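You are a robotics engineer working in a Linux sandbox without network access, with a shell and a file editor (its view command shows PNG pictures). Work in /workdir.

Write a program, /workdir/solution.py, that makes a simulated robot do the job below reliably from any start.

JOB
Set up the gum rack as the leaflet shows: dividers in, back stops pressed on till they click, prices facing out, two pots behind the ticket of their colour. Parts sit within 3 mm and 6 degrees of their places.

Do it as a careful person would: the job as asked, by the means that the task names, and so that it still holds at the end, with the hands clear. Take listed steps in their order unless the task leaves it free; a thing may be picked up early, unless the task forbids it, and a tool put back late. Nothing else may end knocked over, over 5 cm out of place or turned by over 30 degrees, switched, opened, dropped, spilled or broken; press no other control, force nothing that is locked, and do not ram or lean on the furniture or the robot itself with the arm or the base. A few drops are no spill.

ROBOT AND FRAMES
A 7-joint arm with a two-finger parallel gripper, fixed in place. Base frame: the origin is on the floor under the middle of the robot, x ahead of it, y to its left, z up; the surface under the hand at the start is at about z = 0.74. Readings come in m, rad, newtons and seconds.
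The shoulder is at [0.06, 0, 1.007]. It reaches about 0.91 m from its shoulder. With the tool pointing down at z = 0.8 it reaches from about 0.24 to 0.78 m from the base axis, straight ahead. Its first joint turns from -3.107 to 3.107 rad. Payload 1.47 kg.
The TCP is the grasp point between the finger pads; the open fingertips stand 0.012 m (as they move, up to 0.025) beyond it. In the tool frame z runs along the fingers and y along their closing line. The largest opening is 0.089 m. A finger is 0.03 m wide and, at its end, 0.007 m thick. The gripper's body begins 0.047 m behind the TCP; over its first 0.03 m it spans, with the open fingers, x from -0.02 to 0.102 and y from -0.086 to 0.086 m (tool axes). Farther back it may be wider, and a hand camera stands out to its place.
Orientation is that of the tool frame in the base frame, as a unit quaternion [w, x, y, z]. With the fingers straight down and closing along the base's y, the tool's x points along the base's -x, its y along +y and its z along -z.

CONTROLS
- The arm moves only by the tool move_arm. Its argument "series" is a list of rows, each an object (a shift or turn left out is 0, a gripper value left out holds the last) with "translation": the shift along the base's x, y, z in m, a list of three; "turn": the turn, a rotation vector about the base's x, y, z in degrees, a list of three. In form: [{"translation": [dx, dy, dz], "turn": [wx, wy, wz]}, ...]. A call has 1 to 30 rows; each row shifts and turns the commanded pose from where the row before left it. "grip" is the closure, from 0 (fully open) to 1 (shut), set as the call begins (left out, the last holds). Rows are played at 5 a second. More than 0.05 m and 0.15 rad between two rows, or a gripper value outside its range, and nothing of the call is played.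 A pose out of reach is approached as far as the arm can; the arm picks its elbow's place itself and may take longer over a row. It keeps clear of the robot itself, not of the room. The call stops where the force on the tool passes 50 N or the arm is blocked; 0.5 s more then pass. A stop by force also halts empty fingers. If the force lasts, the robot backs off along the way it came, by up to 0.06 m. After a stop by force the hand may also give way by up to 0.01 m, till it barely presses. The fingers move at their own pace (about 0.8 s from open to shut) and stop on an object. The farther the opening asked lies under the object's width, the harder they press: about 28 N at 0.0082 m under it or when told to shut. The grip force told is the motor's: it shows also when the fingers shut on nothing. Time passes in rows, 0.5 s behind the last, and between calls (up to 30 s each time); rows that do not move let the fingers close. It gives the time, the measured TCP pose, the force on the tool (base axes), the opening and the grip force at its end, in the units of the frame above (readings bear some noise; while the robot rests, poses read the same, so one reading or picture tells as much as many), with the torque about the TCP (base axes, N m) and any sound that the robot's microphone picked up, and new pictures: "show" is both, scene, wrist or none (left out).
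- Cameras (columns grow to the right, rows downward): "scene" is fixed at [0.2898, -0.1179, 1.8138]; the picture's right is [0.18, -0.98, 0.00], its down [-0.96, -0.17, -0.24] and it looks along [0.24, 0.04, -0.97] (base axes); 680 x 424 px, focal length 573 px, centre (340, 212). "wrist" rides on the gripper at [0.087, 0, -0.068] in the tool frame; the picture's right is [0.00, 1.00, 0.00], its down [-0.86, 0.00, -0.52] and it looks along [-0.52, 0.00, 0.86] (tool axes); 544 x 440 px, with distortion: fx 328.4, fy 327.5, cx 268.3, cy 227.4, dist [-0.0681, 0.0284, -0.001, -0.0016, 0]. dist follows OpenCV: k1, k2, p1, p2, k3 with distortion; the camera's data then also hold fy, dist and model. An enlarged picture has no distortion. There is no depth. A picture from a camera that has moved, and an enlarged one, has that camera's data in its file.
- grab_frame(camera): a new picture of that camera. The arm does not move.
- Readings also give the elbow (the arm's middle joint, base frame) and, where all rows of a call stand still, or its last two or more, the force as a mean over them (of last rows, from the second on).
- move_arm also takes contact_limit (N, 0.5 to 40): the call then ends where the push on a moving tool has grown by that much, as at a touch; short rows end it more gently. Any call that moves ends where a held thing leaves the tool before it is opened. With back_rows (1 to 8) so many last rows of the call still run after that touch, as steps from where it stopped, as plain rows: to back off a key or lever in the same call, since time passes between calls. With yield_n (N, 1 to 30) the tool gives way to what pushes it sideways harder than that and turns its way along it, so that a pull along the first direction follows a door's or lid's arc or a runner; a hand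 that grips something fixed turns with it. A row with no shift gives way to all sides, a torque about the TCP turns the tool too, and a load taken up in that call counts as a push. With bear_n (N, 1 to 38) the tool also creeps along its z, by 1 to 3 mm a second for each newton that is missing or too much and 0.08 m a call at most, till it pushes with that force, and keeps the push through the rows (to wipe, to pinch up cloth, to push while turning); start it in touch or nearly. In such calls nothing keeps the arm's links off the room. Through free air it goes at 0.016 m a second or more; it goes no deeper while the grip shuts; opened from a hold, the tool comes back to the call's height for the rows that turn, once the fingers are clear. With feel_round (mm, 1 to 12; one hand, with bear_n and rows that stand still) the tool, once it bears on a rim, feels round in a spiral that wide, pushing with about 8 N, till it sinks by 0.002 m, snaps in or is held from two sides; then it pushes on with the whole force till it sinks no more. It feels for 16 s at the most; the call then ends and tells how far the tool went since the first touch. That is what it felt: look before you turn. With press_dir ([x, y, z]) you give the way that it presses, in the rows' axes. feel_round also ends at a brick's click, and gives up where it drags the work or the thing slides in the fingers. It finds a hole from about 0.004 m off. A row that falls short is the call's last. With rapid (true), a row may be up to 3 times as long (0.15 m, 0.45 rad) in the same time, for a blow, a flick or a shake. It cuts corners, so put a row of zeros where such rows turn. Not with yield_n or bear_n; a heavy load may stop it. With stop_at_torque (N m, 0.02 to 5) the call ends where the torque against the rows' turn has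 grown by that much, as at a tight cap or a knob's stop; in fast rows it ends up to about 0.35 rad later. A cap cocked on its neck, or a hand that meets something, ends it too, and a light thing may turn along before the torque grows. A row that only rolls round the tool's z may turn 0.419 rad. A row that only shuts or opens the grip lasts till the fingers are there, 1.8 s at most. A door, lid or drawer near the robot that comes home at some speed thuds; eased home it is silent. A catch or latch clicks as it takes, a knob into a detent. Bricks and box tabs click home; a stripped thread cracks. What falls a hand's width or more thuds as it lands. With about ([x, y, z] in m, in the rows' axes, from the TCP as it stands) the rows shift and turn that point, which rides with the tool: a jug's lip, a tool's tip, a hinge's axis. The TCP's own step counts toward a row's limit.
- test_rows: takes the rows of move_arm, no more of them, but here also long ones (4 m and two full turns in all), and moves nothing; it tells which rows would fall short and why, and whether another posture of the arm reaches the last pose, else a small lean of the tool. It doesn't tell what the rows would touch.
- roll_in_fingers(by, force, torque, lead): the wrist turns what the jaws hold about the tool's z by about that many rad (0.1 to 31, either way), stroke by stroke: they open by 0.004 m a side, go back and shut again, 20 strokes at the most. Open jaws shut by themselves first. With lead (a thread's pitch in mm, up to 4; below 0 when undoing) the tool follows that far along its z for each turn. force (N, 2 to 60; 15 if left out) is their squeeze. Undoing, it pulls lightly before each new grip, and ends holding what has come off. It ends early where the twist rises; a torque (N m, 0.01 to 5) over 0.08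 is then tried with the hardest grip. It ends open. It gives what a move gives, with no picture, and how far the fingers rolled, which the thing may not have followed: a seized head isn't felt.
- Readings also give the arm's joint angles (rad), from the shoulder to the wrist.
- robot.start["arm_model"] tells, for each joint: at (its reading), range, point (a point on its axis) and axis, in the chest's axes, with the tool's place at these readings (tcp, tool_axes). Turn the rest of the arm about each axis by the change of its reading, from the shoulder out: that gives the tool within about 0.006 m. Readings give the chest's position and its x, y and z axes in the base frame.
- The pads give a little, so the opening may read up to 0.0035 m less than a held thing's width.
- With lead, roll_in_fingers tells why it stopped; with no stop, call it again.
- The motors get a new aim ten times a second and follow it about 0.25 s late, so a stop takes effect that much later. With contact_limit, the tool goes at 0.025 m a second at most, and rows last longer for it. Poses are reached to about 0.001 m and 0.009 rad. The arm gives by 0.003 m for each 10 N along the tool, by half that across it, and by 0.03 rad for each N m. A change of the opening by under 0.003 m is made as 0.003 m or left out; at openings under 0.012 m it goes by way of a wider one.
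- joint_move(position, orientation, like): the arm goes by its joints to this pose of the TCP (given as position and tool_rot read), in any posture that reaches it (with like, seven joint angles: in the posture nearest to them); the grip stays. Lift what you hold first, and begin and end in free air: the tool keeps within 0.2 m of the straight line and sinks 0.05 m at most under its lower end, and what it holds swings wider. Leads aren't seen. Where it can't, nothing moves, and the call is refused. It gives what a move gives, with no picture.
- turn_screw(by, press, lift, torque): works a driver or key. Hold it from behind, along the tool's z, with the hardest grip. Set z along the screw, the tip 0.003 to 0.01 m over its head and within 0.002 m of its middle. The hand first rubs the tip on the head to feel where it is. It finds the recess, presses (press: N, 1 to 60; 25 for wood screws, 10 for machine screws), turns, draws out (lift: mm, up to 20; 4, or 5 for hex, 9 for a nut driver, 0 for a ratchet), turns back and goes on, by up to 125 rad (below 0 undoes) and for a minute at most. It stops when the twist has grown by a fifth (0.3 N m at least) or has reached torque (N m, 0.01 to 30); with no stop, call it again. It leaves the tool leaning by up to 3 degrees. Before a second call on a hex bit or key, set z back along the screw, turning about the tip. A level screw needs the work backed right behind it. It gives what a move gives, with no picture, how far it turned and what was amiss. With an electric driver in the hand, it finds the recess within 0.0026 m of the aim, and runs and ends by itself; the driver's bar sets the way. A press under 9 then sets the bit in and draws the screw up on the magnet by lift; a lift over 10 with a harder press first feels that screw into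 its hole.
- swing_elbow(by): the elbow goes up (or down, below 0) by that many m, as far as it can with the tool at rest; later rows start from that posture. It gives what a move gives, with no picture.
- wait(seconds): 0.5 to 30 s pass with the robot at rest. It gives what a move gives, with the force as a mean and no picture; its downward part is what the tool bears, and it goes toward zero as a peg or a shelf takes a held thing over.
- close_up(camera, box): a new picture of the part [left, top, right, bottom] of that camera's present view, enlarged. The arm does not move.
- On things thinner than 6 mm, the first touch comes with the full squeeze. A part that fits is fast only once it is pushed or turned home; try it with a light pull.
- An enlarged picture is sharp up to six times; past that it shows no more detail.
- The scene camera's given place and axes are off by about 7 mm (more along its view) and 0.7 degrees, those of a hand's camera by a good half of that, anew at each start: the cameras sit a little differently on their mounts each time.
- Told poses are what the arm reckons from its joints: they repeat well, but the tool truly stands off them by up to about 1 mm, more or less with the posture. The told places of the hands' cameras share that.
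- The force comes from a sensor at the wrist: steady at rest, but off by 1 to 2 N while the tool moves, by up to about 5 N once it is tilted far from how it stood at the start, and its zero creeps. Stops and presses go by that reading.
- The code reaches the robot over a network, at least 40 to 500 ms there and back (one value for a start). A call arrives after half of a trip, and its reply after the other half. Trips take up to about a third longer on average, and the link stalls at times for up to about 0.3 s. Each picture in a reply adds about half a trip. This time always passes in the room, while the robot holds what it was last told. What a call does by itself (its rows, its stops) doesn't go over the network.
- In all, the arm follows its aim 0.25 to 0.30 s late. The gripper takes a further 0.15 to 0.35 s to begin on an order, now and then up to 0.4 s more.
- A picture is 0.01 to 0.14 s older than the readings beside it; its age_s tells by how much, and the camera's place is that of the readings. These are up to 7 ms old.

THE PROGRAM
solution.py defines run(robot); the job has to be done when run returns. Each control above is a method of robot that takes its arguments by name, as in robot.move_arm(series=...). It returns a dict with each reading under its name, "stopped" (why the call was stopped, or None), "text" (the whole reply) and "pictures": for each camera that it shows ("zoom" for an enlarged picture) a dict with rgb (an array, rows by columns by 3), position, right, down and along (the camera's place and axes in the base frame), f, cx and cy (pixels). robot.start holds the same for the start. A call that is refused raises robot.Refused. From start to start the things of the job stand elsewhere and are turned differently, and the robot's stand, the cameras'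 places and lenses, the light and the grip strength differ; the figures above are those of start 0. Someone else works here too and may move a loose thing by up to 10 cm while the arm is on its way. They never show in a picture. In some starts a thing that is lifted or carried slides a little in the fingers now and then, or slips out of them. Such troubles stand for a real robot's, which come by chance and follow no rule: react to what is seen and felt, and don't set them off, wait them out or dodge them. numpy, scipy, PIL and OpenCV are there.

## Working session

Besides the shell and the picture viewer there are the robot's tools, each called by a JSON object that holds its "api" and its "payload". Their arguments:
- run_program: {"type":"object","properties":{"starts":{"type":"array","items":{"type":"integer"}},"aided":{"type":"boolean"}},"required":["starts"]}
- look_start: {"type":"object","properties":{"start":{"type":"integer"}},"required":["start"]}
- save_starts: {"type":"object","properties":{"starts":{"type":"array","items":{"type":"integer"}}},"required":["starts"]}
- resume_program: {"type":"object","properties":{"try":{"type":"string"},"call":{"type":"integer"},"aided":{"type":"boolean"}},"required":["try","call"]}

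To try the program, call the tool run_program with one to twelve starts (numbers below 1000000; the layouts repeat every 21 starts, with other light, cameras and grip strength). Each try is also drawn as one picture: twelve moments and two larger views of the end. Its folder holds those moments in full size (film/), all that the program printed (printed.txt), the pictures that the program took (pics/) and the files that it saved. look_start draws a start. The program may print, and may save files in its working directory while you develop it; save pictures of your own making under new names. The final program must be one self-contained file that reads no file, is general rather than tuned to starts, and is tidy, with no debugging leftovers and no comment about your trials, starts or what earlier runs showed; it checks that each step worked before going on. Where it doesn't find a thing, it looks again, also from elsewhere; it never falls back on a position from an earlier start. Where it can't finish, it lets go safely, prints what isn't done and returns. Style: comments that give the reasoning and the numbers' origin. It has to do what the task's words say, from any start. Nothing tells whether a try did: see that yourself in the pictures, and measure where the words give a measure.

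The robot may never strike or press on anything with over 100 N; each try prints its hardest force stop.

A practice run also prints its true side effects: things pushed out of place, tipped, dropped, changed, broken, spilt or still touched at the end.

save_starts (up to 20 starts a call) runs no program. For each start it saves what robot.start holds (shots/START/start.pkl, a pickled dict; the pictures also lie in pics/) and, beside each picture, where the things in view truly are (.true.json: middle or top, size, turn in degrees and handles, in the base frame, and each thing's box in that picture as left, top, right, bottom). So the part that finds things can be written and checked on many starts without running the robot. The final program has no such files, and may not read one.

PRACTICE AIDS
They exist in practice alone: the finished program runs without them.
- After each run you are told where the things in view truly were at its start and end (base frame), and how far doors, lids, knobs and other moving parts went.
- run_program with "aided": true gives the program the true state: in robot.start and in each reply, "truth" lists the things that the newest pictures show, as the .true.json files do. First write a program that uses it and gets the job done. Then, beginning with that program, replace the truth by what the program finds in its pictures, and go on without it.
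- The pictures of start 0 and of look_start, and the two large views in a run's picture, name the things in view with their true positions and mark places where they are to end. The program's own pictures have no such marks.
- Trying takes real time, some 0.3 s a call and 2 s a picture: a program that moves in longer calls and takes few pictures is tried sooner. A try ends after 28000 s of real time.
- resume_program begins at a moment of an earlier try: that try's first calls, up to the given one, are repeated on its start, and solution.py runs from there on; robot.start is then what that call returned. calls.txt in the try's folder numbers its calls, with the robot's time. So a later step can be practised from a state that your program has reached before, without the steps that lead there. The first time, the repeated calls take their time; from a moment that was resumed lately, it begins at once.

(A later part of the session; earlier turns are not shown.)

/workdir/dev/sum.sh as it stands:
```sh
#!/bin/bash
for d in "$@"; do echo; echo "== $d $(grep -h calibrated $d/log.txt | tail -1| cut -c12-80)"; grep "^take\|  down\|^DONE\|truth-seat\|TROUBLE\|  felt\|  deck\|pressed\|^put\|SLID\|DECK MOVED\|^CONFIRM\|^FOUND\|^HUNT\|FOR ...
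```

{"api": "run_program", "payload": {"starts": [43,46,48,49,52,44], "aided": true}}

```text
start 43: the program ran to its end; ended at 1101 s after 619 calls; force stops 0; side effects: none; picture: runs/014_start43/film.png
truly, at the start (base frame, m): lane deck middle [0.462, -0.078, 0.752], turned -18.0 degrees; lane divider middle [0.553, 0.2, 0.772], turned -77.0 degrees; lane divider middle [0.561, 0.167, 0.772], turned -77.0 degrees; lane divider middle [0.568, 0.134, 0.772], turned -77.0 degrees; lane divider middle [0.576, 0.101, 0.772], turned -77.0 degrees; mint price ticket middle [0.567, 0.296, 0.774], turned -86.0 degrees; mint gum pot middle [0.719, -0.38, 0.78], turned 14.0 degrees; mint gum pot middle [0.64, -0.215, 0.78], turned -16.0 degrees; peach price ticket middle [0.615, 0.3, 0.774], turned -86.0 degrees; peach gum pot middle [0.621, -0.296, 0.78], turned 25.0 degrees; peach gum pot middle [0.579, -0.462, 0.78], turned 1.0 degrees; blueberry price ticket middle [0.519, 0.293, 0.774], turned -86.0 degrees; blueberry gum pot middle [0.605, -0.38, 0.78], turned 50.0 degrees; blueberry gum pot middle [0.434, -0.326, 0.78], turned 4.0 degrees; back stop middle [0.38, 0.246, 0.771], turned -77.0 degrees; back stop middle [0.762, 0.392, 0.771], turned -78.0 degrees
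truly, at the end (base frame, m): lane deck middle [0.461, -0.078, 0.752], turned -18.0 degrees; lane divider middle [0.551, -0.105, 0.773], turned -18.0 degrees; lane divider middle [0.49, -0.085, 0.773], turned -18.0 degrees; lane divider middle [0.374, -0.046, 0.773], turned -18.0 degrees; lane divider middle [0.433, -0.066, 0.773], turned 162.0 degrees; mint price ticket middle [0.375, -0.142, 0.775], turned -18.0 degrees; mint gum pot middle [0.389, -0.103, 0.792], turned -70.0 degrees; mint gum pot middle [0.404, -0.054, 0.792], turned -108.0 degrees; peach price ticket middle [0.434, -0.16, 0.775], turned -18.0 degrees; peach gum pot middle [0.447, -0.121, 0.792], turned 123.0 degrees; peach gum pot middle [0.464, -0.074, 0.792], turned -63.0 degrees; blueberry price ticket middle [0.493, -0.181, 0.775], turned -18.0 degrees; blueberry gum pot middle [0.505, -0.141, 0.792], turned -27.0 degrees; blueberry gum pot middle [0.522, -0.093, 0.792], turned -59.0 degrees; back stop middle [0.419, -0.009, 0.782], turned -18.0 degrees; back stop middle [0.537, -0.047, 0.782], turned -18.0 degrees
slip mint pot [ 0.72 -0.38  0.76] 
The rack is set up.

start 46: the program ran to its end; ended at 1005 s after 635 calls; force stops 0; side effects: none; picture: runs/014_start46/film.png
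truly, at the start (base frame, m): lane deck middle [0.528, -0.065, 0.752], turned 98.0 degrees; lane divider middle [0.583, 0.202, 0.772], turned -86.0 degrees; lane divider middle [0.585, 0.169, 0.772], turned -86.0 degrees; lane divider middle [0.588, 0.135, 0.772], turned -86.0 degrees; lane divider middle [0.591, 0.101, 0.772], turned -86.0 degrees; mint price ticket middle [0.529, 0.291, 0.774], turned -101.0 degrees; mint gum pot middle [0.527, -0.533, 0.78], turned -81.0 degrees; mint gum pot middle [0.472, -0.242, 0.78], turned -2.0 degrees; peach price ticket middle [0.577, 0.281, 0.774], turned -101.0 degrees; peach gum pot middle [0.694, -0.234, 0.78], turned -4.0 degrees; peach gum pot middle [0.554, -0.457, 0.78], turned 5.0 degrees; blueberry price ticket middle [0.482, 0.3, 0.774], turned -101.0 degrees; blueberry gum pot middle [0.613, -0.38, 0.78], turned 75.0 degrees; blueberry gum pot middle [0.529, -0.348, 0.78], turned 20.0 degrees; back stop middle [0.388, 0.36, 0.771], turned -110.0 degrees; back stop middle [0.65, 0.406, 0.771], turned -76.0 degrees
truly, at the end (base frame, m): lane deck middle [0.529, -0.065, 0.752], turned 98.0 degrees; lane divider middle [0.515, 0.027, 0.773], turned -82.0 degrees; lane divider middle [0.523, -0.034, 0.773], turned -83.0 degrees; lane divider middle [0.531, -0.095, 0.773], turned -82.0 degrees; lane divider middle [0.539, -0.157, 0.773], turned -82.0 degrees; mint price ticket middle [0.623, -0.115, 0.775], turned 98.0 degrees; mint gum pot middle [0.583, -0.121, 0.792], turned -29.0 degrees; mint gum pot middle [0.532, -0.126, 0.792], turned 36.0 degrees; peach price ticket middle [0.616, -0.054, 0.775], turned 97.0 degrees; peach gum pot middle [0.575, -0.058, 0.792], turned 16.0 degrees; peach gum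 pot middle [0.523, -0.065, 0.792], turned 59.0 degrees; blueberry price ticket middle [0.607, 0.009, 0.775], turned 98.0 degrees; blueberry gum pot middle [0.566, 0.003, 0.791], turned 108.0 degrees; blueberry gum pot middle [0.516, -0.003, 0.792], turned 58.0 degrees; back stop middle [0.485, -0.133, 0.782], turned 97.0 degrees; back stop middle [0.468, -0.01, 0.782], turned 98.0 degrees
slip peach ticket [0.594 0.142 0.844] 
The rack is set up.

start 48: the program ran to its end; ended at 1041 s after 584 calls; force stops 0; side effects: none; picture: runs/014_start48/film.png
truly, at the start (base frame, m): lane deck middle [0.623, -0.056, 0.752], turned 165.0 degrees; lane divider middle [0.557, 0.213, 0.772], turned -87.0 degrees; lane divider middle [0.56, 0.179, 0.772], turned -87.0 degrees; lane divider middle [0.562, 0.145, 0.772], turned -87.0 degrees; lane divider middle [0.564, 0.111, 0.772], turned -87.0 degrees; mint price ticket middle [0.583, 0.298, 0.774], turned -84.0 degrees; mint gum pot middle [0.73, -0.41, 0.78], turned -2.0 degrees; mint gum pot middle [0.442, -0.151, 0.78], turned 1.0 degrees; peach price ticket middle [0.631, 0.303, 0.774], turned -84.0 degrees; peach gum pot middle [0.669, -0.268, 0.78], turned 30.0 degrees; peach gum pot middle [0.49, -0.425, 0.78], turned -31.0 degrees; blueberry price ticket middle [0.535, 0.293, 0.774], turned -84.0 degrees; blueberry gum pot middle [0.556, -0.253, 0.78], turned 17.0 degrees; blueberry gum pot middle [0.48, -0.333, 0.78], turned 2.0 degrees; back stop middle [0.398, 0.272, 0.771], turned -117.0 degrees; back stop middle [0.774, 0.384, 0.771], turned -83.0 degrees
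truly, at the end (base frame, m): lane deck middle [0.623, -0.056, 0.752], turned 165.0 degrees; lane divider middle [0.532, -0.034, 0.773], turned 165.0 degrees; lane divider middle [0.592, -0.05, 0.773], turned 165.0 degrees; lane divider middle [0.652, -0.066, 0.773], turned 165.0 degrees; lane divider middle [0.712, -0.082, 0.773], turned 165.0 degrees; mint price ticket middle [0.706, 0.012, 0.775], turned 165.0 degrees; mint gum pot middle [0.694, -0.027, 0.792], turned 102.0 degrees; mint gum pot middle [0.681, -0.077, 0.792], turned 91.0 degrees; peach price ticket middle [0.646, 0.029, 0.775], turned 165.0 degrees; peach gum pot middle [0.635, -0.012, 0.792], turned 138.0 degrees; peach gum pot middle [0.621, -0.061, 0.792], turned 89.0 degrees; blueberry price ticket middle [0.586, 0.045, 0.775], turned 165.0 degrees; blueberry gum pot middle [0.575, 0.005, 0.792], turned 123.0 degrees; blueberry gum pot middle [0.562, -0.045, 0.792], turned 122.0 degrees; back stop middle [0.669, -0.123, 0.782], turned 165.0 degrees; back stop middle [0.549, -0.091, 0.782], turned 165.0 degrees
The rack is set up.

start 49: the program ran to its end; ended at 858 s after 529 calls; force stops 0; side effects: none; picture: runs/014_start49/film.png
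truly, at the start (base frame, m): lane deck middle [0.499, -0.119, 0.752], turned -25.0 degrees; lane divider middle [0.609, 0.158, 0.772], turned -90.0 degrees; lane divider middle [0.61, 0.124, 0.772], turned -90.0 degrees; lane divider middle [0.61, 0.09, 0.772], turned -90.0 degrees; lane divider middle [0.61, 0.056, 0.772], turned -90.0 degrees; mint price ticket middle [0.561, 0.238, 0.774], turned -79.0 degrees; mint gum pot middle [0.634, -0.55, 0.78], turned 1.0 degrees; mint gum pot middle [0.519, -0.302, 0.78], turned -54.0 degrees; peach price ticket middle [0.608, 0.247, 0.774], turned -79.0 degrees; peach gum pot middle [0.611, -0.305, 0.78], turned 26.0 degrees; peach gum pot middle [0.392, -0.37, 0.78], turned -14.0 degrees; blueberry price ticket middle [0.514, 0.229, 0.774], turned -79.0 degrees; blueberry gum pot middle [0.622, -0.466, 0.78], turned 59.0 degrees; blueberry gum pot middle [0.49, -0.423, 0.78], turned 39.0 degrees; back stop middle [0.383, 0.295, 0.771], turned -82.0 degrees; back stop middle [0.722, 0.292, 0.771], turned -95.0 degrees
truly, at the end (base frame, m): lane deck middle [0.499, -0.119, 0.752], turned -25.0 degrees; lane divider middle [0.585, -0.156, 0.773], turned -25.0 degrees; lane divider middle [0.528, -0.13, 0.773], turned -25.0 degrees; lane divider middle [0.472, -0.104, 0.773], turned -25.0 degrees; lane divider middle [0.416, -0.078, 0.773], turned -25.0 degrees; mint price ticket middle [0.406, -0.172, 0.775], turned -26.0 degrees; mint gum pot middle [0.423, -0.134, 0.792], turned 112.0 degrees; mint gum pot middle [0.445, -0.087, 0.792], turned 41.0 degrees; peach price ticket middle [0.462, -0.198, 0.775], turned -25.0 degrees; peach gum pot middle [0.479, -0.16, 0.792], turned -60.0 degrees; peach gum pot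 middle [0.502, -0.114, 0.792], turned -85.0 degrees; blueberry price ticket middle [0.518, -0.224, 0.775], turned -25.0 degrees; blueberry gum pot middle [0.536, -0.187, 0.792], turned -12.0 degrees; blueberry gum pot middle [0.557, -0.14, 0.792], turned -32.0 degrees; back stop middle [0.465, -0.045, 0.782], turned -25.0 degrees; back stop middle [0.577, -0.097, 0.782], turned -25.0 degrees
The rack is set up.

start 52: the program ran to its end; ended at 989 s after 603 calls; force stops 0; side effects: none; picture: runs/014_start52/film.png
truly, at the start (base frame, m): lane deck middle [0.428, -0.077, 0.752], turned -105.0 degrees; lane divider middle [0.641, 0.219, 0.772], turned -89.0 degrees; lane divider middle [0.642, 0.185, 0.772], turned -89.0 degrees; lane divider middle [0.643, 0.151, 0.772], turned -89.0 degrees; lane divider middle [0.643, 0.117, 0.772], turned -89.0 degrees; mint price ticket middle [0.626, 0.305, 0.774], turned -91.0 degrees; mint gum pot middle [0.708, -0.347, 0.78], turned -7.0 degrees; mint gum pot middle [0.648, -0.173, 0.78], turned -19.0 degrees; peach price ticket middle [0.674, 0.305, 0.774], turned -91.0 degrees; peach gum pot middle [0.617, -0.272, 0.78], turned 11.0 degrees; peach gum pot middle [0.593, -0.478, 0.78], turned -19.0 degrees; blueberry price ticket middle [0.578, 0.306, 0.774], turned -91.0 degrees; blueberry gum pot middle [0.609, -0.367, 0.78], turned -6.0 degrees; blueberry gum pot middle [0.515, -0.348, 0.78], turned 44.0 degrees; back stop middle [0.468, 0.248, 0.771], turned -114.0 degrees; back stop middle [0.671, 0.412, 0.771], turned -67.0 degrees
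truly, at the end (base frame, m): lane deck middle [0.427, -0.078, 0.752], turned -105.0 degrees; lane divider middle [0.406, -0.169, 0.773], turned -105.0 degrees; lane divider middle [0.422, -0.108, 0.773], turned -105.0 degrees; lane divider middle [0.437, -0.049, 0.773], turned -105.0 degrees; lane divider middle [0.453, 0.011, 0.773], turned -105.0 degrees; mint price ticket middle [0.358, 0.004, 0.775], turned -105.0 degrees; mint gum pot middle [0.399, -0.006, 0.792], turned 11.0 degrees; mint gum pot middle [0.449, -0.02, 0.792], turned -18.0 degrees; peach price ticket middle [0.342, -0.056, 0.775], turned -105.0 degrees; peach gum pot middle [0.432, -0.08, 0.792], turned 28.0 degrees; peach gum pot middle [0.382, -0.067, 0.792], turned 12.0 degrees; blueberry price ticket middle [0.327, -0.117, 0.775], turned -105.0 degrees; blueberry gum pot middle [0.367, -0.126, 0.792], turned 9.0 degrees; blueberry gum pot middle [0.417, -0.14, 0.792], turned 59.0 degrees; back stop middle [0.494, -0.032, 0.782], turned -105.0 degrees; back stop middle [0.462, -0.152, 0.782], turned -105.0 degrees
slip blueberry ticket [0.413 0.028 0.843] thud
The rack is set up.

start 44: the program ran to its end; ended at 894 s after 561 calls; force stops 0; side effects: none; picture: runs/014_start44/film.png
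truly, at the start (base frame, m): lane deck middle [0.259, -0.311, 0.752], turned -137.0 degrees; lane divider middle [0.631, -0.306, 0.772], turned -160.0 degrees; lane divider middle [0.599, -0.318, 0.772], turned -160.0 degrees; lane divider middle [0.567, -0.33, 0.772], turned -160.0 degrees; lane divider middle [0.535, -0.341, 0.772], turned -160.0 degrees; mint price ticket middle [0.61, -0.116, 0.774], turned -129.0 degrees; mint gum pot middle [0.173, -0.771, 0.78], turned -28.0 degrees; mint gum pot middle [0.308, -0.528, 0.78], turned -82.0 degrees; peach price ticket middle [0.647, -0.146, 0.774], turned -129.0 degrees; peach gum pot middle [0.362, -0.615, 0.78], turned -16.0 degrees; peach gum pot middle [0.054, -0.547, 0.78], turned -49.0 degrees; blueberry price ticket middle [0.572, -0.086, 0.774], turned -129.0 degrees; blueberry gum pot middle [0.223, -0.656, 0.78], turned 16.0 degrees; blueberry gum pot middle [0.146, -0.475, 0.78], turned 8.0 degrees; back stop middle [0.675, -0.016, 0.771], turned -129.0 degrees; back stop middle [0.786, -0.212, 0.771], turned -163.0 degrees
truly, at the end (base frame, m): lane deck middle [0.259, -0.311, 0.752], turned -137.0 degrees; lane divider middle [0.193, -0.377, 0.773], turned -137.0 degrees; lane divider middle [0.239, -0.335, 0.773], turned -137.0 degrees; lane divider middle [0.284, -0.292, 0.773], turned -137.0 degrees; lane divider middle [0.329, -0.251, 0.773], turned -137.0 degrees; mint price ticket middle [0.245, -0.206, 0.775], turned -137.0 degrees; mint gum pot middle [0.274, -0.236, 0.792], turned 1.0 degrees; mint gum pot middle [0.309, -0.274, 0.792], turned -71.0 degrees; peach price ticket middle [0.2, -0.248, 0.775], turned -137.0 degrees; peach gum pot middle [0.229, -0.279, 0.792], turned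 -2.0 degrees; peach gum pot middle [0.264, -0.316, 0.792], turned -4.0 degrees; blueberry price ticket middle [0.155, -0.29, 0.775], turned -136.0 degrees; blueberry gum pot middle [0.183, -0.321, 0.792], turned 45.0 degrees; blueberry gum pot middle [0.219, -0.359, 0.792], turned 37.0 degrees; back stop middle [0.341, -0.308, 0.782], turned -137.0 degrees; back stop middle [0.25, -0.393, 0.782], turned -137.0 degrees
The rack is set up.
```

```bash
cd /workdir/dev && cat p3_arm.py p4_parts.py
```

```text
# ---------------------------------------------------------------- the arm

# The arm's aim moves on a grid: millimetres, and 0.009 rad about each base axis.
GRID = np.array([MM, MM, MM, 0.009, 0.009, 0.009])
ROW_SHIFT, ROW_TURN = 0.04, 0.14            # a little under the limits of a row
STILL = np.zeros(6)
FULL_OPENING = 0.089
TOUCH = 5                                   # N; clear of the 2 N that moving adds to the reading
HEADROOM = 0.105                            # the filled rack is 92 mm high
HAND_POINTS = edge_points(finger_shape(0.04) + HAND_BODY, 15 * MM)
HAND_CORNERS = corners_of(finger_shape(0.02) + HAND_BODY)


class Slipped(Trouble):
    """The held part has left the fingers."""


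def heading_of(tool):
    return np.arctan2(tool[1, 1], tool[0, 1]) + np.pi / 2


def lean_of(tool):
    return np.pi - tilt_of(tool)


def step_between(start, end):
    """The shift and the turn, in base axes, that take one pose to another."""
    return np.r_[end[:3, 3] - start[:3, 3],
                 Rotation.from_matrix(end[:3, :3] @ start[:3, :3].T).as_rotvec()]


def stepped(start, step):
    return pose(start[:3, 3]) @ twist(step) @ pose(axes=start[:3, :3])


def shortfall(have, want):
    """A cost that grows from 0 to 1 as a margin shrinks from what is wanted to nothing."""
    return max(0.0, 1 - have / want) ** 2


def easiest(options, strain):
    """Of (cost, option) pairs the least sum of cost and strain, and the option that has it."""
    best, chosen = np.inf, None
    for cost, option in sorted(options, key=lambda pair: pair[0]):
        if cost >= best:
            break
        total = cost + strain(option)
        if total < best:
            best, chosen = total, option
    return best, chosen


class Arm:
    """Moves, pictures, and what the arm can reach without touching the leaflet."""

    def __init__(self, robot):
        self.robot, self.model = robot, robot.start["arm_model"]
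        self.sounds = ""
        self.note(robot.start)
        picture = robot.start["pictures"]["wrist"]
        axes = Rotation.from_matrix(np.transpose([picture[k] for k in ("right", "down", "along")]))
        self.mount = inv(self.tool) @ pose(picture["position"], axes.as_matrix())
        self.gain = np.ones(3)
        self.chest = np.array(robot.start["chest position"])
        shoulder, elbow, wrist = (np.array(self.model["point"][i]) for i in (1, 3, 5))
        self.shoulder = self.chest + shoulder
        self.span = norm(elbow - shoulder) + norm(wrist - elbow)
        self.wrist = np.array(self.model["tool_axes"]) @ (wrist - self.model["tcp"])
        self.level = 0.74               # the table; calibration refines it
        self.headroom = HEADROOM
        self.leaflet = None
        self.load = []                  # the pieces of the held part, in the tool frame
        self.load_width = 0.0

    def note(self, reply):
        self.tool = pose(reply["position"],
                         Rotation.from_quat(np.roll(reply["tool_rot"], -1)).as_matrix())
        self.joints, self.opening = np.array(reply["joint angles"]), reply["gripper_width"]
        self.force, self.stopped = np.array(reply["contact_force"]), reply.get("stopped")
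        self.sounds += str(reply.get("heard", ""))
        dbg_reply(self, reply)  #DBG

    def look(self, zoom=1.0, at=None):
        """A picture of the hand camera, enlarged round the point `at`."""
        if zoom == 1:
            reply = self.robot.grab_frame(camera="wrist")
        else:
            wide = self.robot.start["pictures"]["wrist"]
            size = np.array(wide["rgb"].shape[1::-1])
            point = apply(inv(self.tool @ self.mount), at)
            spot = point[:2] / point[2] * wide["f"] + (wide["cx"], wide["cy"])
            corner = np.clip(spot - size / zoom / 2, 0, size - size / zoom)
            box = np.r_[corner, corner + size / zoom]
            reply = self.robot.close_up(camera="wrist", box=box.tolist())
        picture = reply["pictures"]["wrist" if zoom == 1 else "zoom"]
        dbg_truth(reply)  #DBG
        gain = table_gain(picture["rgb"])
        self.gain = self.gain if gain is None else gain
        return View(picture, self.tool, self.opening, self.mount, self.gain, self.load)

    # ---- reach

    def azimuth(self, place):
        return np.arctan2(place[1] - self.shoulder[1], place[0] - self.shoulder[0])

    def spare_reach(self, tool):
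        """The wrist lies behind the TCP, and beside the tool's axis towards the shoulder."""
        x, y, z = apply(inv(tool), self.shoulder)
        return self.span - np.hypot(np.hypot(x, y) - norm(self.wrist[:2]), z - self.wrist[2])

    def outlook(self, azimuth):
        """From here the camera looks straight down on a strip from 0.26 to 0.88 m out."""
        return flat(*self.shoulder[:2], self.level, azimuth) @ hand((0.5, 0, 0.36), 0, 34 * DEG)

    def drawn_in(self, tool, by):
        angle = self.azimuth(tool[:3, 3])
        return flat(-by * np.cos(angle), -by * np.sin(angle)) @ tool

    def within_reach(self, tool, spare=9 * MM):
        for _ in range(3):
            tool = self.drawn_in(tool, max(0.0, spare - self.spare_reach(tool)))
        return tool

    def links(self, joints):
        """The tool's pose at these joint angles, a point on each joint, and its axis."""
        model, chain, points, axes = self.model, pose(self.chest), [], []
        for point, axis, change in zip(np.array(model["point"]), unit(np.array(model["axis"])),
                                       joints - model["at"]):
            points.append(apply(chain, point))
            axes.append(chain[:3, :3] @ axis)
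            chain = chain @ twist([*point, *(axis * change)]) @ pose(-point)
        tool = chain @ pose(model["tcp"], np.transpose(model["tool_axes"]))
        return tool, np.array(points), np.array(axes)

    def posture(self, tool):
        """The joint angles for this pose with the elbow on top; None if there are none."""
        if self.spare_reach(tool) < 6 * MM:
            return None
        azimuth = self.azimuth(tool[:3, 3])
        joints = np.array([azimuth, 0.2, 0, 1.6, 0, 1.3, wrap(azimuth - heading_of(tool))])
        for _ in range(30):
            now, points, axes = self.links(joints)
            miss = step_between(now, tool)
            if norm(miss) < 2e-3:
                joints[6] = wrap(joints[6])
                return joints
            rates = np.hstack([np.cross(axes, now[:3, 3] - points), axes]).T
            rates[:, 2] = 0
            change = rates.T @ np.linalg.solve(rates @ rates.T + 1e-5 * np.eye(6), miss)
            joints += change / max(1, np.abs(change).max() / 0.4)
        return None

    def clearance(self, tool, load=None, hand=True):
        """How far hand and load stay from the leaflet."""
        if self.leaflet is None:
            return 1.0
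        corners = [piece.corners for piece in bodies(self.load if load is None else load)]
        return gap(LEAFLET, apply(inv(self.leaflet) @ tool, np.vstack([HAND_POINTS] * hand + corners)))

    def strain(self, tool, load=None):
        """0 for an easy pose, about 1 for each margin that is nearly used up, else infinite."""
        room = self.clearance(tool, load)
        joints = self.posture(tool) if room > 3 * MM else None
        if joints is None:
            return np.inf
        limits = np.array(self.model["range"])
        slack = np.minimum(joints - limits[:, 0], limits[:, 1] - joints)
        # The wrist is 50 mm thick, and a straight one (sixth joint at 0) turns unsteadily.
        if slack.min() < 0.1 or joints[5] < 0.15 or \
                self.links(joints)[1][5, 2] < self.level + HEADROOM + 0.05:
            return np.inf
        return (shortfall(room, 0.03) + shortfall(self.spare_reach(tool), 0.035)
                + shortfall(slack[6], 0.8) + shortfall(joints[5], 0.5))

    # ---- moves

    def play(self, steps, **options):
        rows = [{"translation": step[:3].tolist(), "turn": (step[3:] / DEG).tolist()}
                for step in steps]
        self.note(self.robot.move_arm(series=rows, **options))
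        # A back stop held by its sides may settle 3 mm on to its ribs, but no part more.
        if self.load and ("left the tool" in str(self.stopped)
                          or self.opening < max(2 * MM, self.load_width - 5 * MM)):
            raise Slipped("it slipped out of the fingers")

    def follow(self, path, pace=ROW_SHIFT, **options):
        """Goes straight from pose to pose, `pace` a row. False if the robot stopped it."""
        steps = []
        for start, end in zip([self.tool] + path, path):
            step = step_between(start, end)
            count = int(max(norm(step[:3]) / pace, norm(step[3:]) / ROW_TURN) + 0.99) or 1
            steps += [step / count] * count
        steps.append(STILL)
        for first in range(0, len(steps), 30):
            self.play(steps[first:first + 30], **options)
            if self.stopped:
                return False
        return True

    def creep(self, goal, pace=5 * MM):
        """Goes to `goal` slowly enough to stop at a touch. False if it did."""
        return self.follow([goal], pace, contact_limit=TOUCH)

    def grip(self, opening):
        self.play([STILL], grip=float(np.clip(1 - opening / FULL_OPENING, 0, 1)))

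    def aloft(self, tool):
        """The pose, raised until hand and load clear all that stands on the table."""
        corners = np.vstack([HAND_CORNERS] + [piece.corners for piece in bodies(self.load)])
        lowest = apply(tool, corners)[:, 2].min()
        return self.within_reach(raised(tool, max(0.0, self.level + self.headroom - lowest)))

    def travel(self, goal):
        """Up and across to above `goal`, turning the way that keeps the last joint in range."""
        start, end = self.aloft(self.tool), self.aloft(goal)
        joints = self.posture(end)
        if joints is None:
            raise Trouble("it is out of reach")
        # The heading is about the azimuth less the last joint's angle.
        turn = self.azimuth(end[:3, 3]) - self.azimuth(start[:3, 3]) - joints[6] + self.joints[6]
        turn += wrap(heading_of(end) - heading_of(start) - turn)
        first, last = (untwist(inv(hand(tool[:3, 3], heading_of(tool))) @ tool)
                       for tool in (start, end))
        count = int(max(norm(step_between(start, end)[:3]) / ROW_SHIFT,
                        (abs(turn) + norm(last - first)) / ROW_TURN)) + 1
        shares = np.arange(1, count) / count
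        across = [hand(start[:3, 3] * (1 - t) + end[:3, 3] * t, heading_of(start) + turn * t)
                  @ twist(first * (1 - t) + last * t) for t in shares]
        wanted = min(0.025, self.clearance(start), self.clearance(end)) - MM
        for bow in np.arange(0, 0.25, 0.03):        # bow the way towards the robot if need be
            path = [self.aloft(self.drawn_in(tool, bow * np.sin(np.pi * t) ** 0.5))
                    for tool, t in zip(across, shares)] + [end]
            if min(map(self.clearance, path)) >= wanted:
                break
        # A pose given twice is a pause, so that the lagging arm does not cut that corner.
        up = [start] * 2 if norm(step_between(self.tool, start)) > 2 * MM else []
        if not self.follow(up + path):
            raise Trouble(f"the arm was {self.stopped}")
        if abs(self.joints[2]) > 0.5:       # the elbow has wandered down to one side
            with contextlib.suppress(self.robot.Refused):
                self.note(self.robot.swing_elbow(by=0.3))
        if (np.abs(step_between(self.tool, end)) > 3 * GRID).any():
            self.follow([end])

    def sit_up(self, tool):
        """Goes to a pose high in the air by the joints, with the elbow on top. In straight
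        moves the elbow wanders sideways, and in time the arm would end up twisted."""
        joints = self.posture(tool)
        turn = np.roll(Rotation.from_matrix(tool[:3, :3]).as_quat(), 1)
        if joints is not None:
            with contextlib.suppress(self.robot.Refused):
                self.note(self.robot.joint_move(position=tool[:3, 3].tolist(),
                                                orientation=turn.tolist(), like=joints.tolist()))

    def go_and_look(self, tool, zoom=1.0, at=None):
        self.travel(tool)
        if abs(self.joints[2]) > 0.2 and not self.load:
            self.sit_up(self.tool)
        return self.look(zoom, at)

    def view(self, target, distance=0.3, sides=(), zoom=1.0):
        """A picture with the point `target` a little above its middle, if possible taken
        well from one of the `sides` (level directions from the target)."""
        ray = self.mount[:3, :3] @ unit(np.array([0, -0.15, 1]))
        ahead = flat(*-(self.mount[:3, 3] + distance * ray))
        options = []
        for turn, lean in itertools.product(np.arange(-150, 151, 15) * DEG,
                                            np.arange(0, 61, 10) * DEG):
            tool = hand(target, self.azimuth(target) + turn, lean) @ ahead
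            cost = 0.1 * abs(turn + self.joints[6]) + 0.1 * abs(turn) + lean * (0.5 + abs(turn))
            if len(sides):
                cost += 10 * max(0.0, 0.42 - max(-np.dot(sides, tool[:3, :3] @ ray)))
            options.append((cost, tool))
        _, tool = easiest(options, lambda tool: self.strain(self.aloft(tool))
                          + 20 * norm(step_between(tool, self.aloft(tool))))
        if tool is None:
            raise Trouble("it cannot be looked at")
        return self.go_and_look(tool, zoom, target)


# ---------------------------------------------------------------- the parts

HALF_TURN = tipped(z=180)
ALL_ROUND = np.arange(0, 360, 12) * DEG
FIXED = 1e-5                    # the spread of what is known
WIDER = 14 * MM                 # the jaws open this much wider than the part
HOVER = 45 * MM                 # from this far back the hand makes straight for a part


@dataclass(eq=False)
class Sought:
    """A thing that stands on the table (see Plan.find). A stand has slots for a part."""
    name: str
    count: int
    shape: list
    colour: int
    size: float
    height: float
    turns: np.ndarray
    slots: list = ()
    part: list = ()


@dataclass
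class Fit:
    """How a part's foot enters its place, in millimetres."""
    depth: float        # from this height over the place it can catch
    marks: list         # points that have to meet the place ...
    play: tuple         # ... within so much along x and y


@dataclass(eq=False)
class Goal:
    """A place for a part."""
    holder: Sought      # the deck or a stand; None for the bare table
    seat: np.ndarray    # an upright frame at the part's foot, in the holder's frame
    rest: np.ndarray    # the part's pose in that frame
    fit: Fit = None


@dataclass(eq=False)
class Grip:
    """A way to hold a part."""
    tool: np.ndarray    # the tool's pose and ...
    pinch: np.ndarray   # ... the point between the pads, in the part's frame
    width: float
    roll: float         # by this much the part is rocked as the pads close
    seats: bool         # whether the part can go on the deck like this
    by_tips: bool       # whether only the fingers' very tips get hold

    @property
    def opening(self):
        """On the way in; the slant takes up room along some 50 mm of the fingers."""
        return min(self.width + WIDER + 0.05 * abs(self.roll), FULL_OPENING)


@dataclass(eq=False)
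class Kind:
    """A kind of part."""
    name: str
    shape: list
    colour: int
    source: Sought      # the part itself, or the stand that it comes in
    twins: list         # the turns that leave it as it was
    fit: Fit
    grips: list


def grips(point, axis, width, leans=(1, 0), rolls=(0,), by_tips=False):
    """The grips from all round at a point (mm), closing along an axis of the part. Those
    within `leans` (degrees from straight above) can seat it."""
    across = {"x": tipped(z=90), "y": np.eye(4), "z": tipped(x=90)}[axis]
    point, reach, found = np.array(point) * MM, finger_reach(width * MM), []
    for heading, lean in itertools.product((0, np.pi), range(-180, 180, 5)):
        turn = across @ hand((0, 0, 0), heading, lean * DEG)
        pad = (0, 0, reach - 10 * MM)
        if by_tips:     # the part lies flat, so the leading corner just skims the table
            pad = (14 * MM * np.sign(round(turn[1, 0] * turn[1, 2], 3)), 0, reach - 1.3 * MM)
        seats = leans[0] <= lean <= leans[1]
        found += [Grip(pose(point) @ turn @ inv(pose(pad)), point, width * MM, roll * DEG,
                       seats, by_tips) for roll in rolls]
    return found


def gripping(part, grip):
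    """The tool's pose for taking a part. One that leans a little is set straight by the pads."""
    tool = part @ grip.tool
    slope = np.arcsin(tool[2, 1])
    if abs(slope) > 8 * DEG:
        return tool
    about = hand(apply(part, grip.pinch), heading_of(tool))
    return about @ twist([0, 0, 0, slope + grip.roll, 0, 0]) @ inv(about) @ tool


def backed(tool, by=HOVER):
    return tool @ flat(0, 0, -by)


def resting(shape, turn):
    """The pose in which the turned shape rests on the origin."""
    x, y, _ = apply(turn, middle_of(shape))
    return flat(-x, -y, -heights(shape, turn)[0]) @ turn


def settled(shape, part):
    """The pose, turned about the part's middle until the nearest large face is down."""
    hull = ConvexHull(apply(part, corners_of(shape)))
    sides = hull.points[hull.simplices[:, 1:]] - hull.points[hull.simplices[:, :1]]
    areas = norm(np.cross(sides[:, 0], sides[:, 1]), axis=1) / 2
    normals = hull.equations[areas > 30 * MM ** 2, :3]
    turn = Rotation.align_vectors([(0, 0, -1)], [normals[normals[:, 2].argmin()]])[0].as_matrix()
    middle = apply(part, middle_of(shape))
    return pose(middle, turn) @ pose(-middle) @ part


THE_DECK = Sought("deck", 1, DECK, DARK, 0.2, 0.012, ALL_ROUND)
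DIVIDERS = Sought("divider stand", 1, DIVIDER_STAND, WOOD, 0.15, 0.022, ALL_ROUND[:15],
                  DIVIDER_SLOTS, DIVIDER)
PRICES = Sought("ticket stand", 1, TICKET_STAND, WOOD, 0.09, 0.022, ALL_ROUND[:15],
                TICKET_SLOTS, TICKETS[OTHER])
STOPS = Sought("back stop", 3, BACK_STOP, ORANGE, 0.05, 0.03, ALL_ROUND)

# A flat part can rock by about 6 degrees in its stand, which gains 20 mm of reach. The grips
# that cannot seat a part are for picking it up when it lies on the table.
ROCKING = range(-6, 7, 2)
A_DIVIDER = Kind(
    "divider", DIVIDER, WHITE, DIVIDERS, [np.eye(4), HALF_TURN],
    Fit(RAIL_TOP - SEAT, [(-83, 0, 0), (83, 0, 0)], (0.8, 0.6)),
    grips((0, 0, 32), "y", 4, (-10, 40), ROCKING) + grips((0, 0, 38), "y", 4, (25, 40), ROCKING)
    + grips((0, 0, 21.9), "z", 43.7, by_tips=True) + grips((50, 0, 21.9), "z", 43.7, by_tips=True))
A_STOP = Kind(
    "back stop", BACK_STOP, ORANGE, STOPS, [np.eye(4)],
    Fit(STUD_TOP - SEAT, [(0, -7, 0), (0, 12, 0)], (0.6, 0.55)),
    grips((0, -18, 48), "y", 5, (0, 10)) + grips((0, -18, 48), "x", 44)
    + [grip for pinch in (((0, -18, 53), "y", 5), ((-11, -18, 50), "y", 5), ((11, -18, 50), "y", 5),
                          ((0, -2, 19), "x", 44), ((0, -10, 12), "x", 44), ((0, 10, 5.5), "z", 11),
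                          ((-11, -18, 31), "z", 62), ((11, -18, 31), "z", 62))
       for grip in grips(*pinch, rolls=range(-20, 21, 10))])
TICKET_GRIPS = (grips((0, 0, 36), "y", 4, (-10, 40), ROCKING)
                + grips((0, 0, 41), "y", 4, (25, 40), ROCKING)
                + [grip for x in (-9, 9) for z in (15, 34) for grip in grips((x, 0, z), "y", 4)]
                + grips((0, 0, 38), "x", 46, by_tips=True) + grips((0, 0, 24), "z", 48, by_tips=True))
A_TICKET = {colour: Kind(f"{name} ticket", TICKETS[colour], colour, PRICES, [np.eye(4)],
                         Fit(RAIL_TOP - SEAT, [(-23, 0, 0), (23, 0, 0)], (0.7, 0.6)), TICKET_GRIPS)
            for colour, name in FLAVOURS.items()}
POT_GRIPS = (grips((0, 0, 75.5), "y", 34.6, (-10, 40)) + grips((0, 0, 32), "y", 50.5)
             + grips((0, 0, 40.2), "z", 80.4))
A_POT = {colour: Kind(f"{name} pot", POTS[colour], colour,
                      Sought(f"{name} pot", 2, POTS[colour], colour, 0.04, 0.06, [0]),
                      [tipped(z=angle) for angle in range(0, 360, 15)],
                      Fit(62, [(0, 0, 0), (0, 0, 50)], (1.0, 2.0)), POT_GRIPS)
         for colour, name in FLAVOURS.items()}
ALL_SOUGHT = [THE_DECK, DIVIDERS, PRICES, STOPS] + [kind.source for kind in A_POT.values()]
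STAND_FIT = Fit(12.4, [(-22, 0, 0), (22, 0, 0)], (2.0, 0.6))


def is_flat(kind):
    return bool(kind.source.slots)


def is_ticket(kind):
    return kind.source is PRICES


def is_pot(kind):
    return kind in A_POT.values()


def steps_for(lanes):
    """(kind, goal) in the leaflet's order; `lanes` are the flavours from the left."""
    def step(kind, x, y, yaw=0):
        seat = flat(x * MM, y * MM, SEAT * MM, yaw * DEG)
        return kind, Goal(THE_DECK, seat, np.eye(4), kind.fit)

    pairs = list(zip(LANES, lanes))
    # Pots are turned so that the fingers open across the lane, where there is room.
    return ([step(A_DIVIDER, x, 2.5, 90) for x in NOTCHES]
            + [step(A_STOP, x, 53) for x in LANES]
            + [step(A_TICKET[colour], x, -87.5) for x, colour in pairs]
            + [step(A_POT[colour], x, y, 90) for y in (6, -45.8) for x, colour in pairs])


def grid(xs, ys, zs):
    return np.array(list(itertools.product(xs, ys, zs))) * MM


def shows_colour(view, kind, part):
    """Whether the part's colour shows on its top, which is never in the shade."""
    points = apply(part, edge_points(kind.shape, MM))
    top = points[points[:, 2] > points[:, 2].max() - 3 * MM]
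    labels = view.labels_at((top + top.mean(axis=0)) / 2)
    return (labels == kind.colour).sum() > 0.6 * (labels != UNSEEN).sum()


def right_way_round(views, kind, ticket, covers):
    """A ticket's outline looks alike in eight ways; its white label tells them apart. Returns
    the pose that suits the views best, or None if they show neither face."""
    middle, face = middle_of(kind.shape), grid(range(-21, 22, 2), [0], range(3, 46, 2))
    label = ((np.abs(face[:, 0]) < LABEL_HALF * MM)
             & (np.abs(2 * face[:, 2] / MM - LABEL_FOOT - LABEL_TOP) < LABEL_TOP - LABEL_FOOT))
    scored = []
    for flip, angle in itertools.product((np.eye(4), HALF_TURN), (0, 180, 90, 270)):
        twin, right = ticket @ pose(middle) @ tipped(y=angle) @ flip @ pose(-middle), []
        for view in views:
            towards = unit(apply(inv(twin), view.eye) - middle)[1]
            points = apply(twin, face + (0, 2 * MM * np.sign(towards), 0))
            labels = view.labels_at(points)
            # In the shade the blue ticket is as dull as the table, and the label as dark as the deck.
            plain = np.isin(labels, [kind.colour] + [TABLE] * (kind.colour == BLUEBERRY))
            seen = (plain | np.isin(labels, (WHITE, DARK, WOOD))) & (abs(towards) > 0.15)
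            for piece in covers:
                seen &= ~piece.hides(points + 4 * MM * unit(view.eye - points), view.eye, MM)
            right += list((plain != (label & (towards < 0)))[seen])
        # A plain back tells nothing of up and down, so then the pose stays as it was given.
        if len(right) > 100:
            scored.append((np.mean(right) + 0.05 * (angle == 0), twin))
    log("  ways", np.array([score for score, _ in scored]))  #DBG
    return max(scored, key=lambda item: item[0], default=(0, None))[1]
```

```bash
cd /workdir && bash dev/sum.sh runs/014_start* | cut -c1-900; grep -h "pressed" runs/014_start46/log.txt | head -20
```

```text
== runs/014_start43 [-0.39 -0.25 -2.01 -0.25 2.61 -6.29] [1.00 0.95 0.95 0.98] <462.2 -78
 |d: -0.5 |d: 4.1 |d: -1.0 |d: 1.3 |bs: 0.9 p28 T2.3,1.2 |bs: 1.0 p28 T-61.6,0.6 |bs20: REST-None/20 -0.3 |bs: 0.9 p28 |mt: SLID[0.67,4.58,-10.83/0.89 0.6 |pt: -0.3 |bt: -0.6 |mp: 0.2 |pp: TROUBLE the peach pot is not where it was |pp: SLID[-1.11,3.04,25.04/0.75 SLID[0.70,5.15,-15.03/0.88 1.1 I-0.7,-1.5 T-1.3,-1.6 |bp: 0.2 |mp15: SLIP C0.24F C0.19F H FOUND |mp15: -0.0 I-0.6,-1.3 |pp5: -0.1 |bp: SLID[0.57,-1.12,-12.01/0.92 0.7 I-0.5,-1.8 T-1.3,-1.6 I-0.5,-1.3
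slip mint pot [ 0.72 -0.38  0.76] 
The rack is set up.

== runs/014_start44 [-0.04 -0.62 -1.83 -3.05 0.54 3.46] [1.00 0.90 0.96 0.97] <259.6 -311
 |d: 0.2 |d: -0.8 |d: -0.5 |d: -1.4 |bs: 0.6 p28 T-2.1,-0.1 |bs: SLID[-0.28,4.89,5.12/0.95 0.9 p20 T-62.0,0.7 |bs10: 1.1 p20 |mt: -1.2 |pt: -1.3 |bt: -0.6 |mp: -0.1 |pp: 0.5 |bp: -0.2 |mp15: 0.4 |pp: 0.3 I1.5,-0.9 |bp: -0.3 I1.6,-0.6
The rack is set up.

== runs/014_start46 [-0.22 0.34 -1.88 5.37 2.01 -0.16] [1.00 0.92 0.98 0.95] <528.5 -65.2
 |d: -0.2 |d: -0.4 |d: -0.2 |d: -0.4 |bs: 0.4 p20 |bs5: SLID[-0.09,3.31,7.74/0.95 1.3 p20 T-61.1,1.0 |bs: 0.7 p28 |mt: -0.4 |pt: SLIP H FOUND |pt27: REST-divider/49 SLID[0.30,2.41,-67.16/0.60 SLID[-4.21,10.59,-151.92/0.67 SLID[-0.76,2.45,-215.87/0.74 TROUBLE the peach ticket has tipped in the fingers REST-divider/62 -0.0 |pt5: -0.8 |bt: d0.49 -0.4 |mp: -0.3 I-0.7,-1.1 |pp: 0.0 |bp: -0.1 C0.93F T-1.8,-1.2 |mp5: 0.4 I-0.1,1.3 |pp: TROUBLE the peach pot is not where it was |pp10: 0.2 |bp: SLID[1.15,2.71,-0.87/0.89 1.0 C0.92F I-1.3,-0.7 T-1.8,-1.2 I-1.4,0.1
slip peach ticket [0.594 0.142 0.844] 
The rack is set up.

== runs/014_start48 [0.47 -0.22 -1.49 -0.14 -4.86 -1.28] [1.00 0.87 0.74 0.91] <622.2 -55
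 |d: -0.1 |d: -0.7 |d: -0.3 |d: -0.6 |bs: 0.4 p28 |bs: 0.7 p20 T-61.8,-0.2 |bs25: REST-None/25 -0.6 |bs: 0.1 p20 |mt: -1.2 |pt: d0.52 -0.3 |bt: -1.4 |mp: -0.2 |pp: 0.8 |bp: -0.7 |mp20: 0.1 |pp: 0.8 |bp: -0.1
The rack is set up.

== runs/014_start49 [-0.12 -0.66 -2.19 -3.85 1.35 3.02] [1.00 0.95 0.94 0.99] <498.7 -119
 |d: -0.6 |d: -0.7 |d: -0.8 |d: -1.2 |bs: 0.9 p28 |bs: 0.5 p28 T-62.1,-0.3 |bs: 0.8 p28 |mt: -0.1 |pt: -1.5 |bt: -0.8 |mp: -0.6 |pp: -0.1 |bp: -0.2 |mp25: -0.7 |pp: 0.4 |bp10: -0.3
The rack is set up.

== runs/014_start52 [-0.40 0.80 -1.62 9.32 2.94 -5.53] [1.00 0.81 0.91 0.94] <427.2 -77.7
 |d: -0.3 |d: -0.2 |d: -0.1 |d: 0.3 |bs: 1.3 p20 |bs: 0.9 p20 T-62.0,0.8 |bs10: 0.9 p28 |mt: SLID[0.23,3.00,-4.44/0.94 11.5 1.4 |pt: 11.5 13.3 FELT0.4 |bt: SLIP H FOUND |bt: -0.9 |mp: 0.0 C0.74T |pp: 0.9 C0.72T |bp: 0.7 |mp10: SLID[-0.07,3.73,-0.65/0.80 SLID[0.11,3.95,-4.43/0.86 0.5 I1.3,0.3 |pp5: 0.8 |bp: 0.5
slip blueberry ticket [0.413 0.028 0.843] thud
The rack is set up.

  pressed -0.12 12 
  pressed -0.92 20 snap
  pressed 0.77 12 
  pressed -0.18 20 snap
  pressed 0.28 12 
  pressed -0.34 20 
  pressed -0.89 28 snap
```

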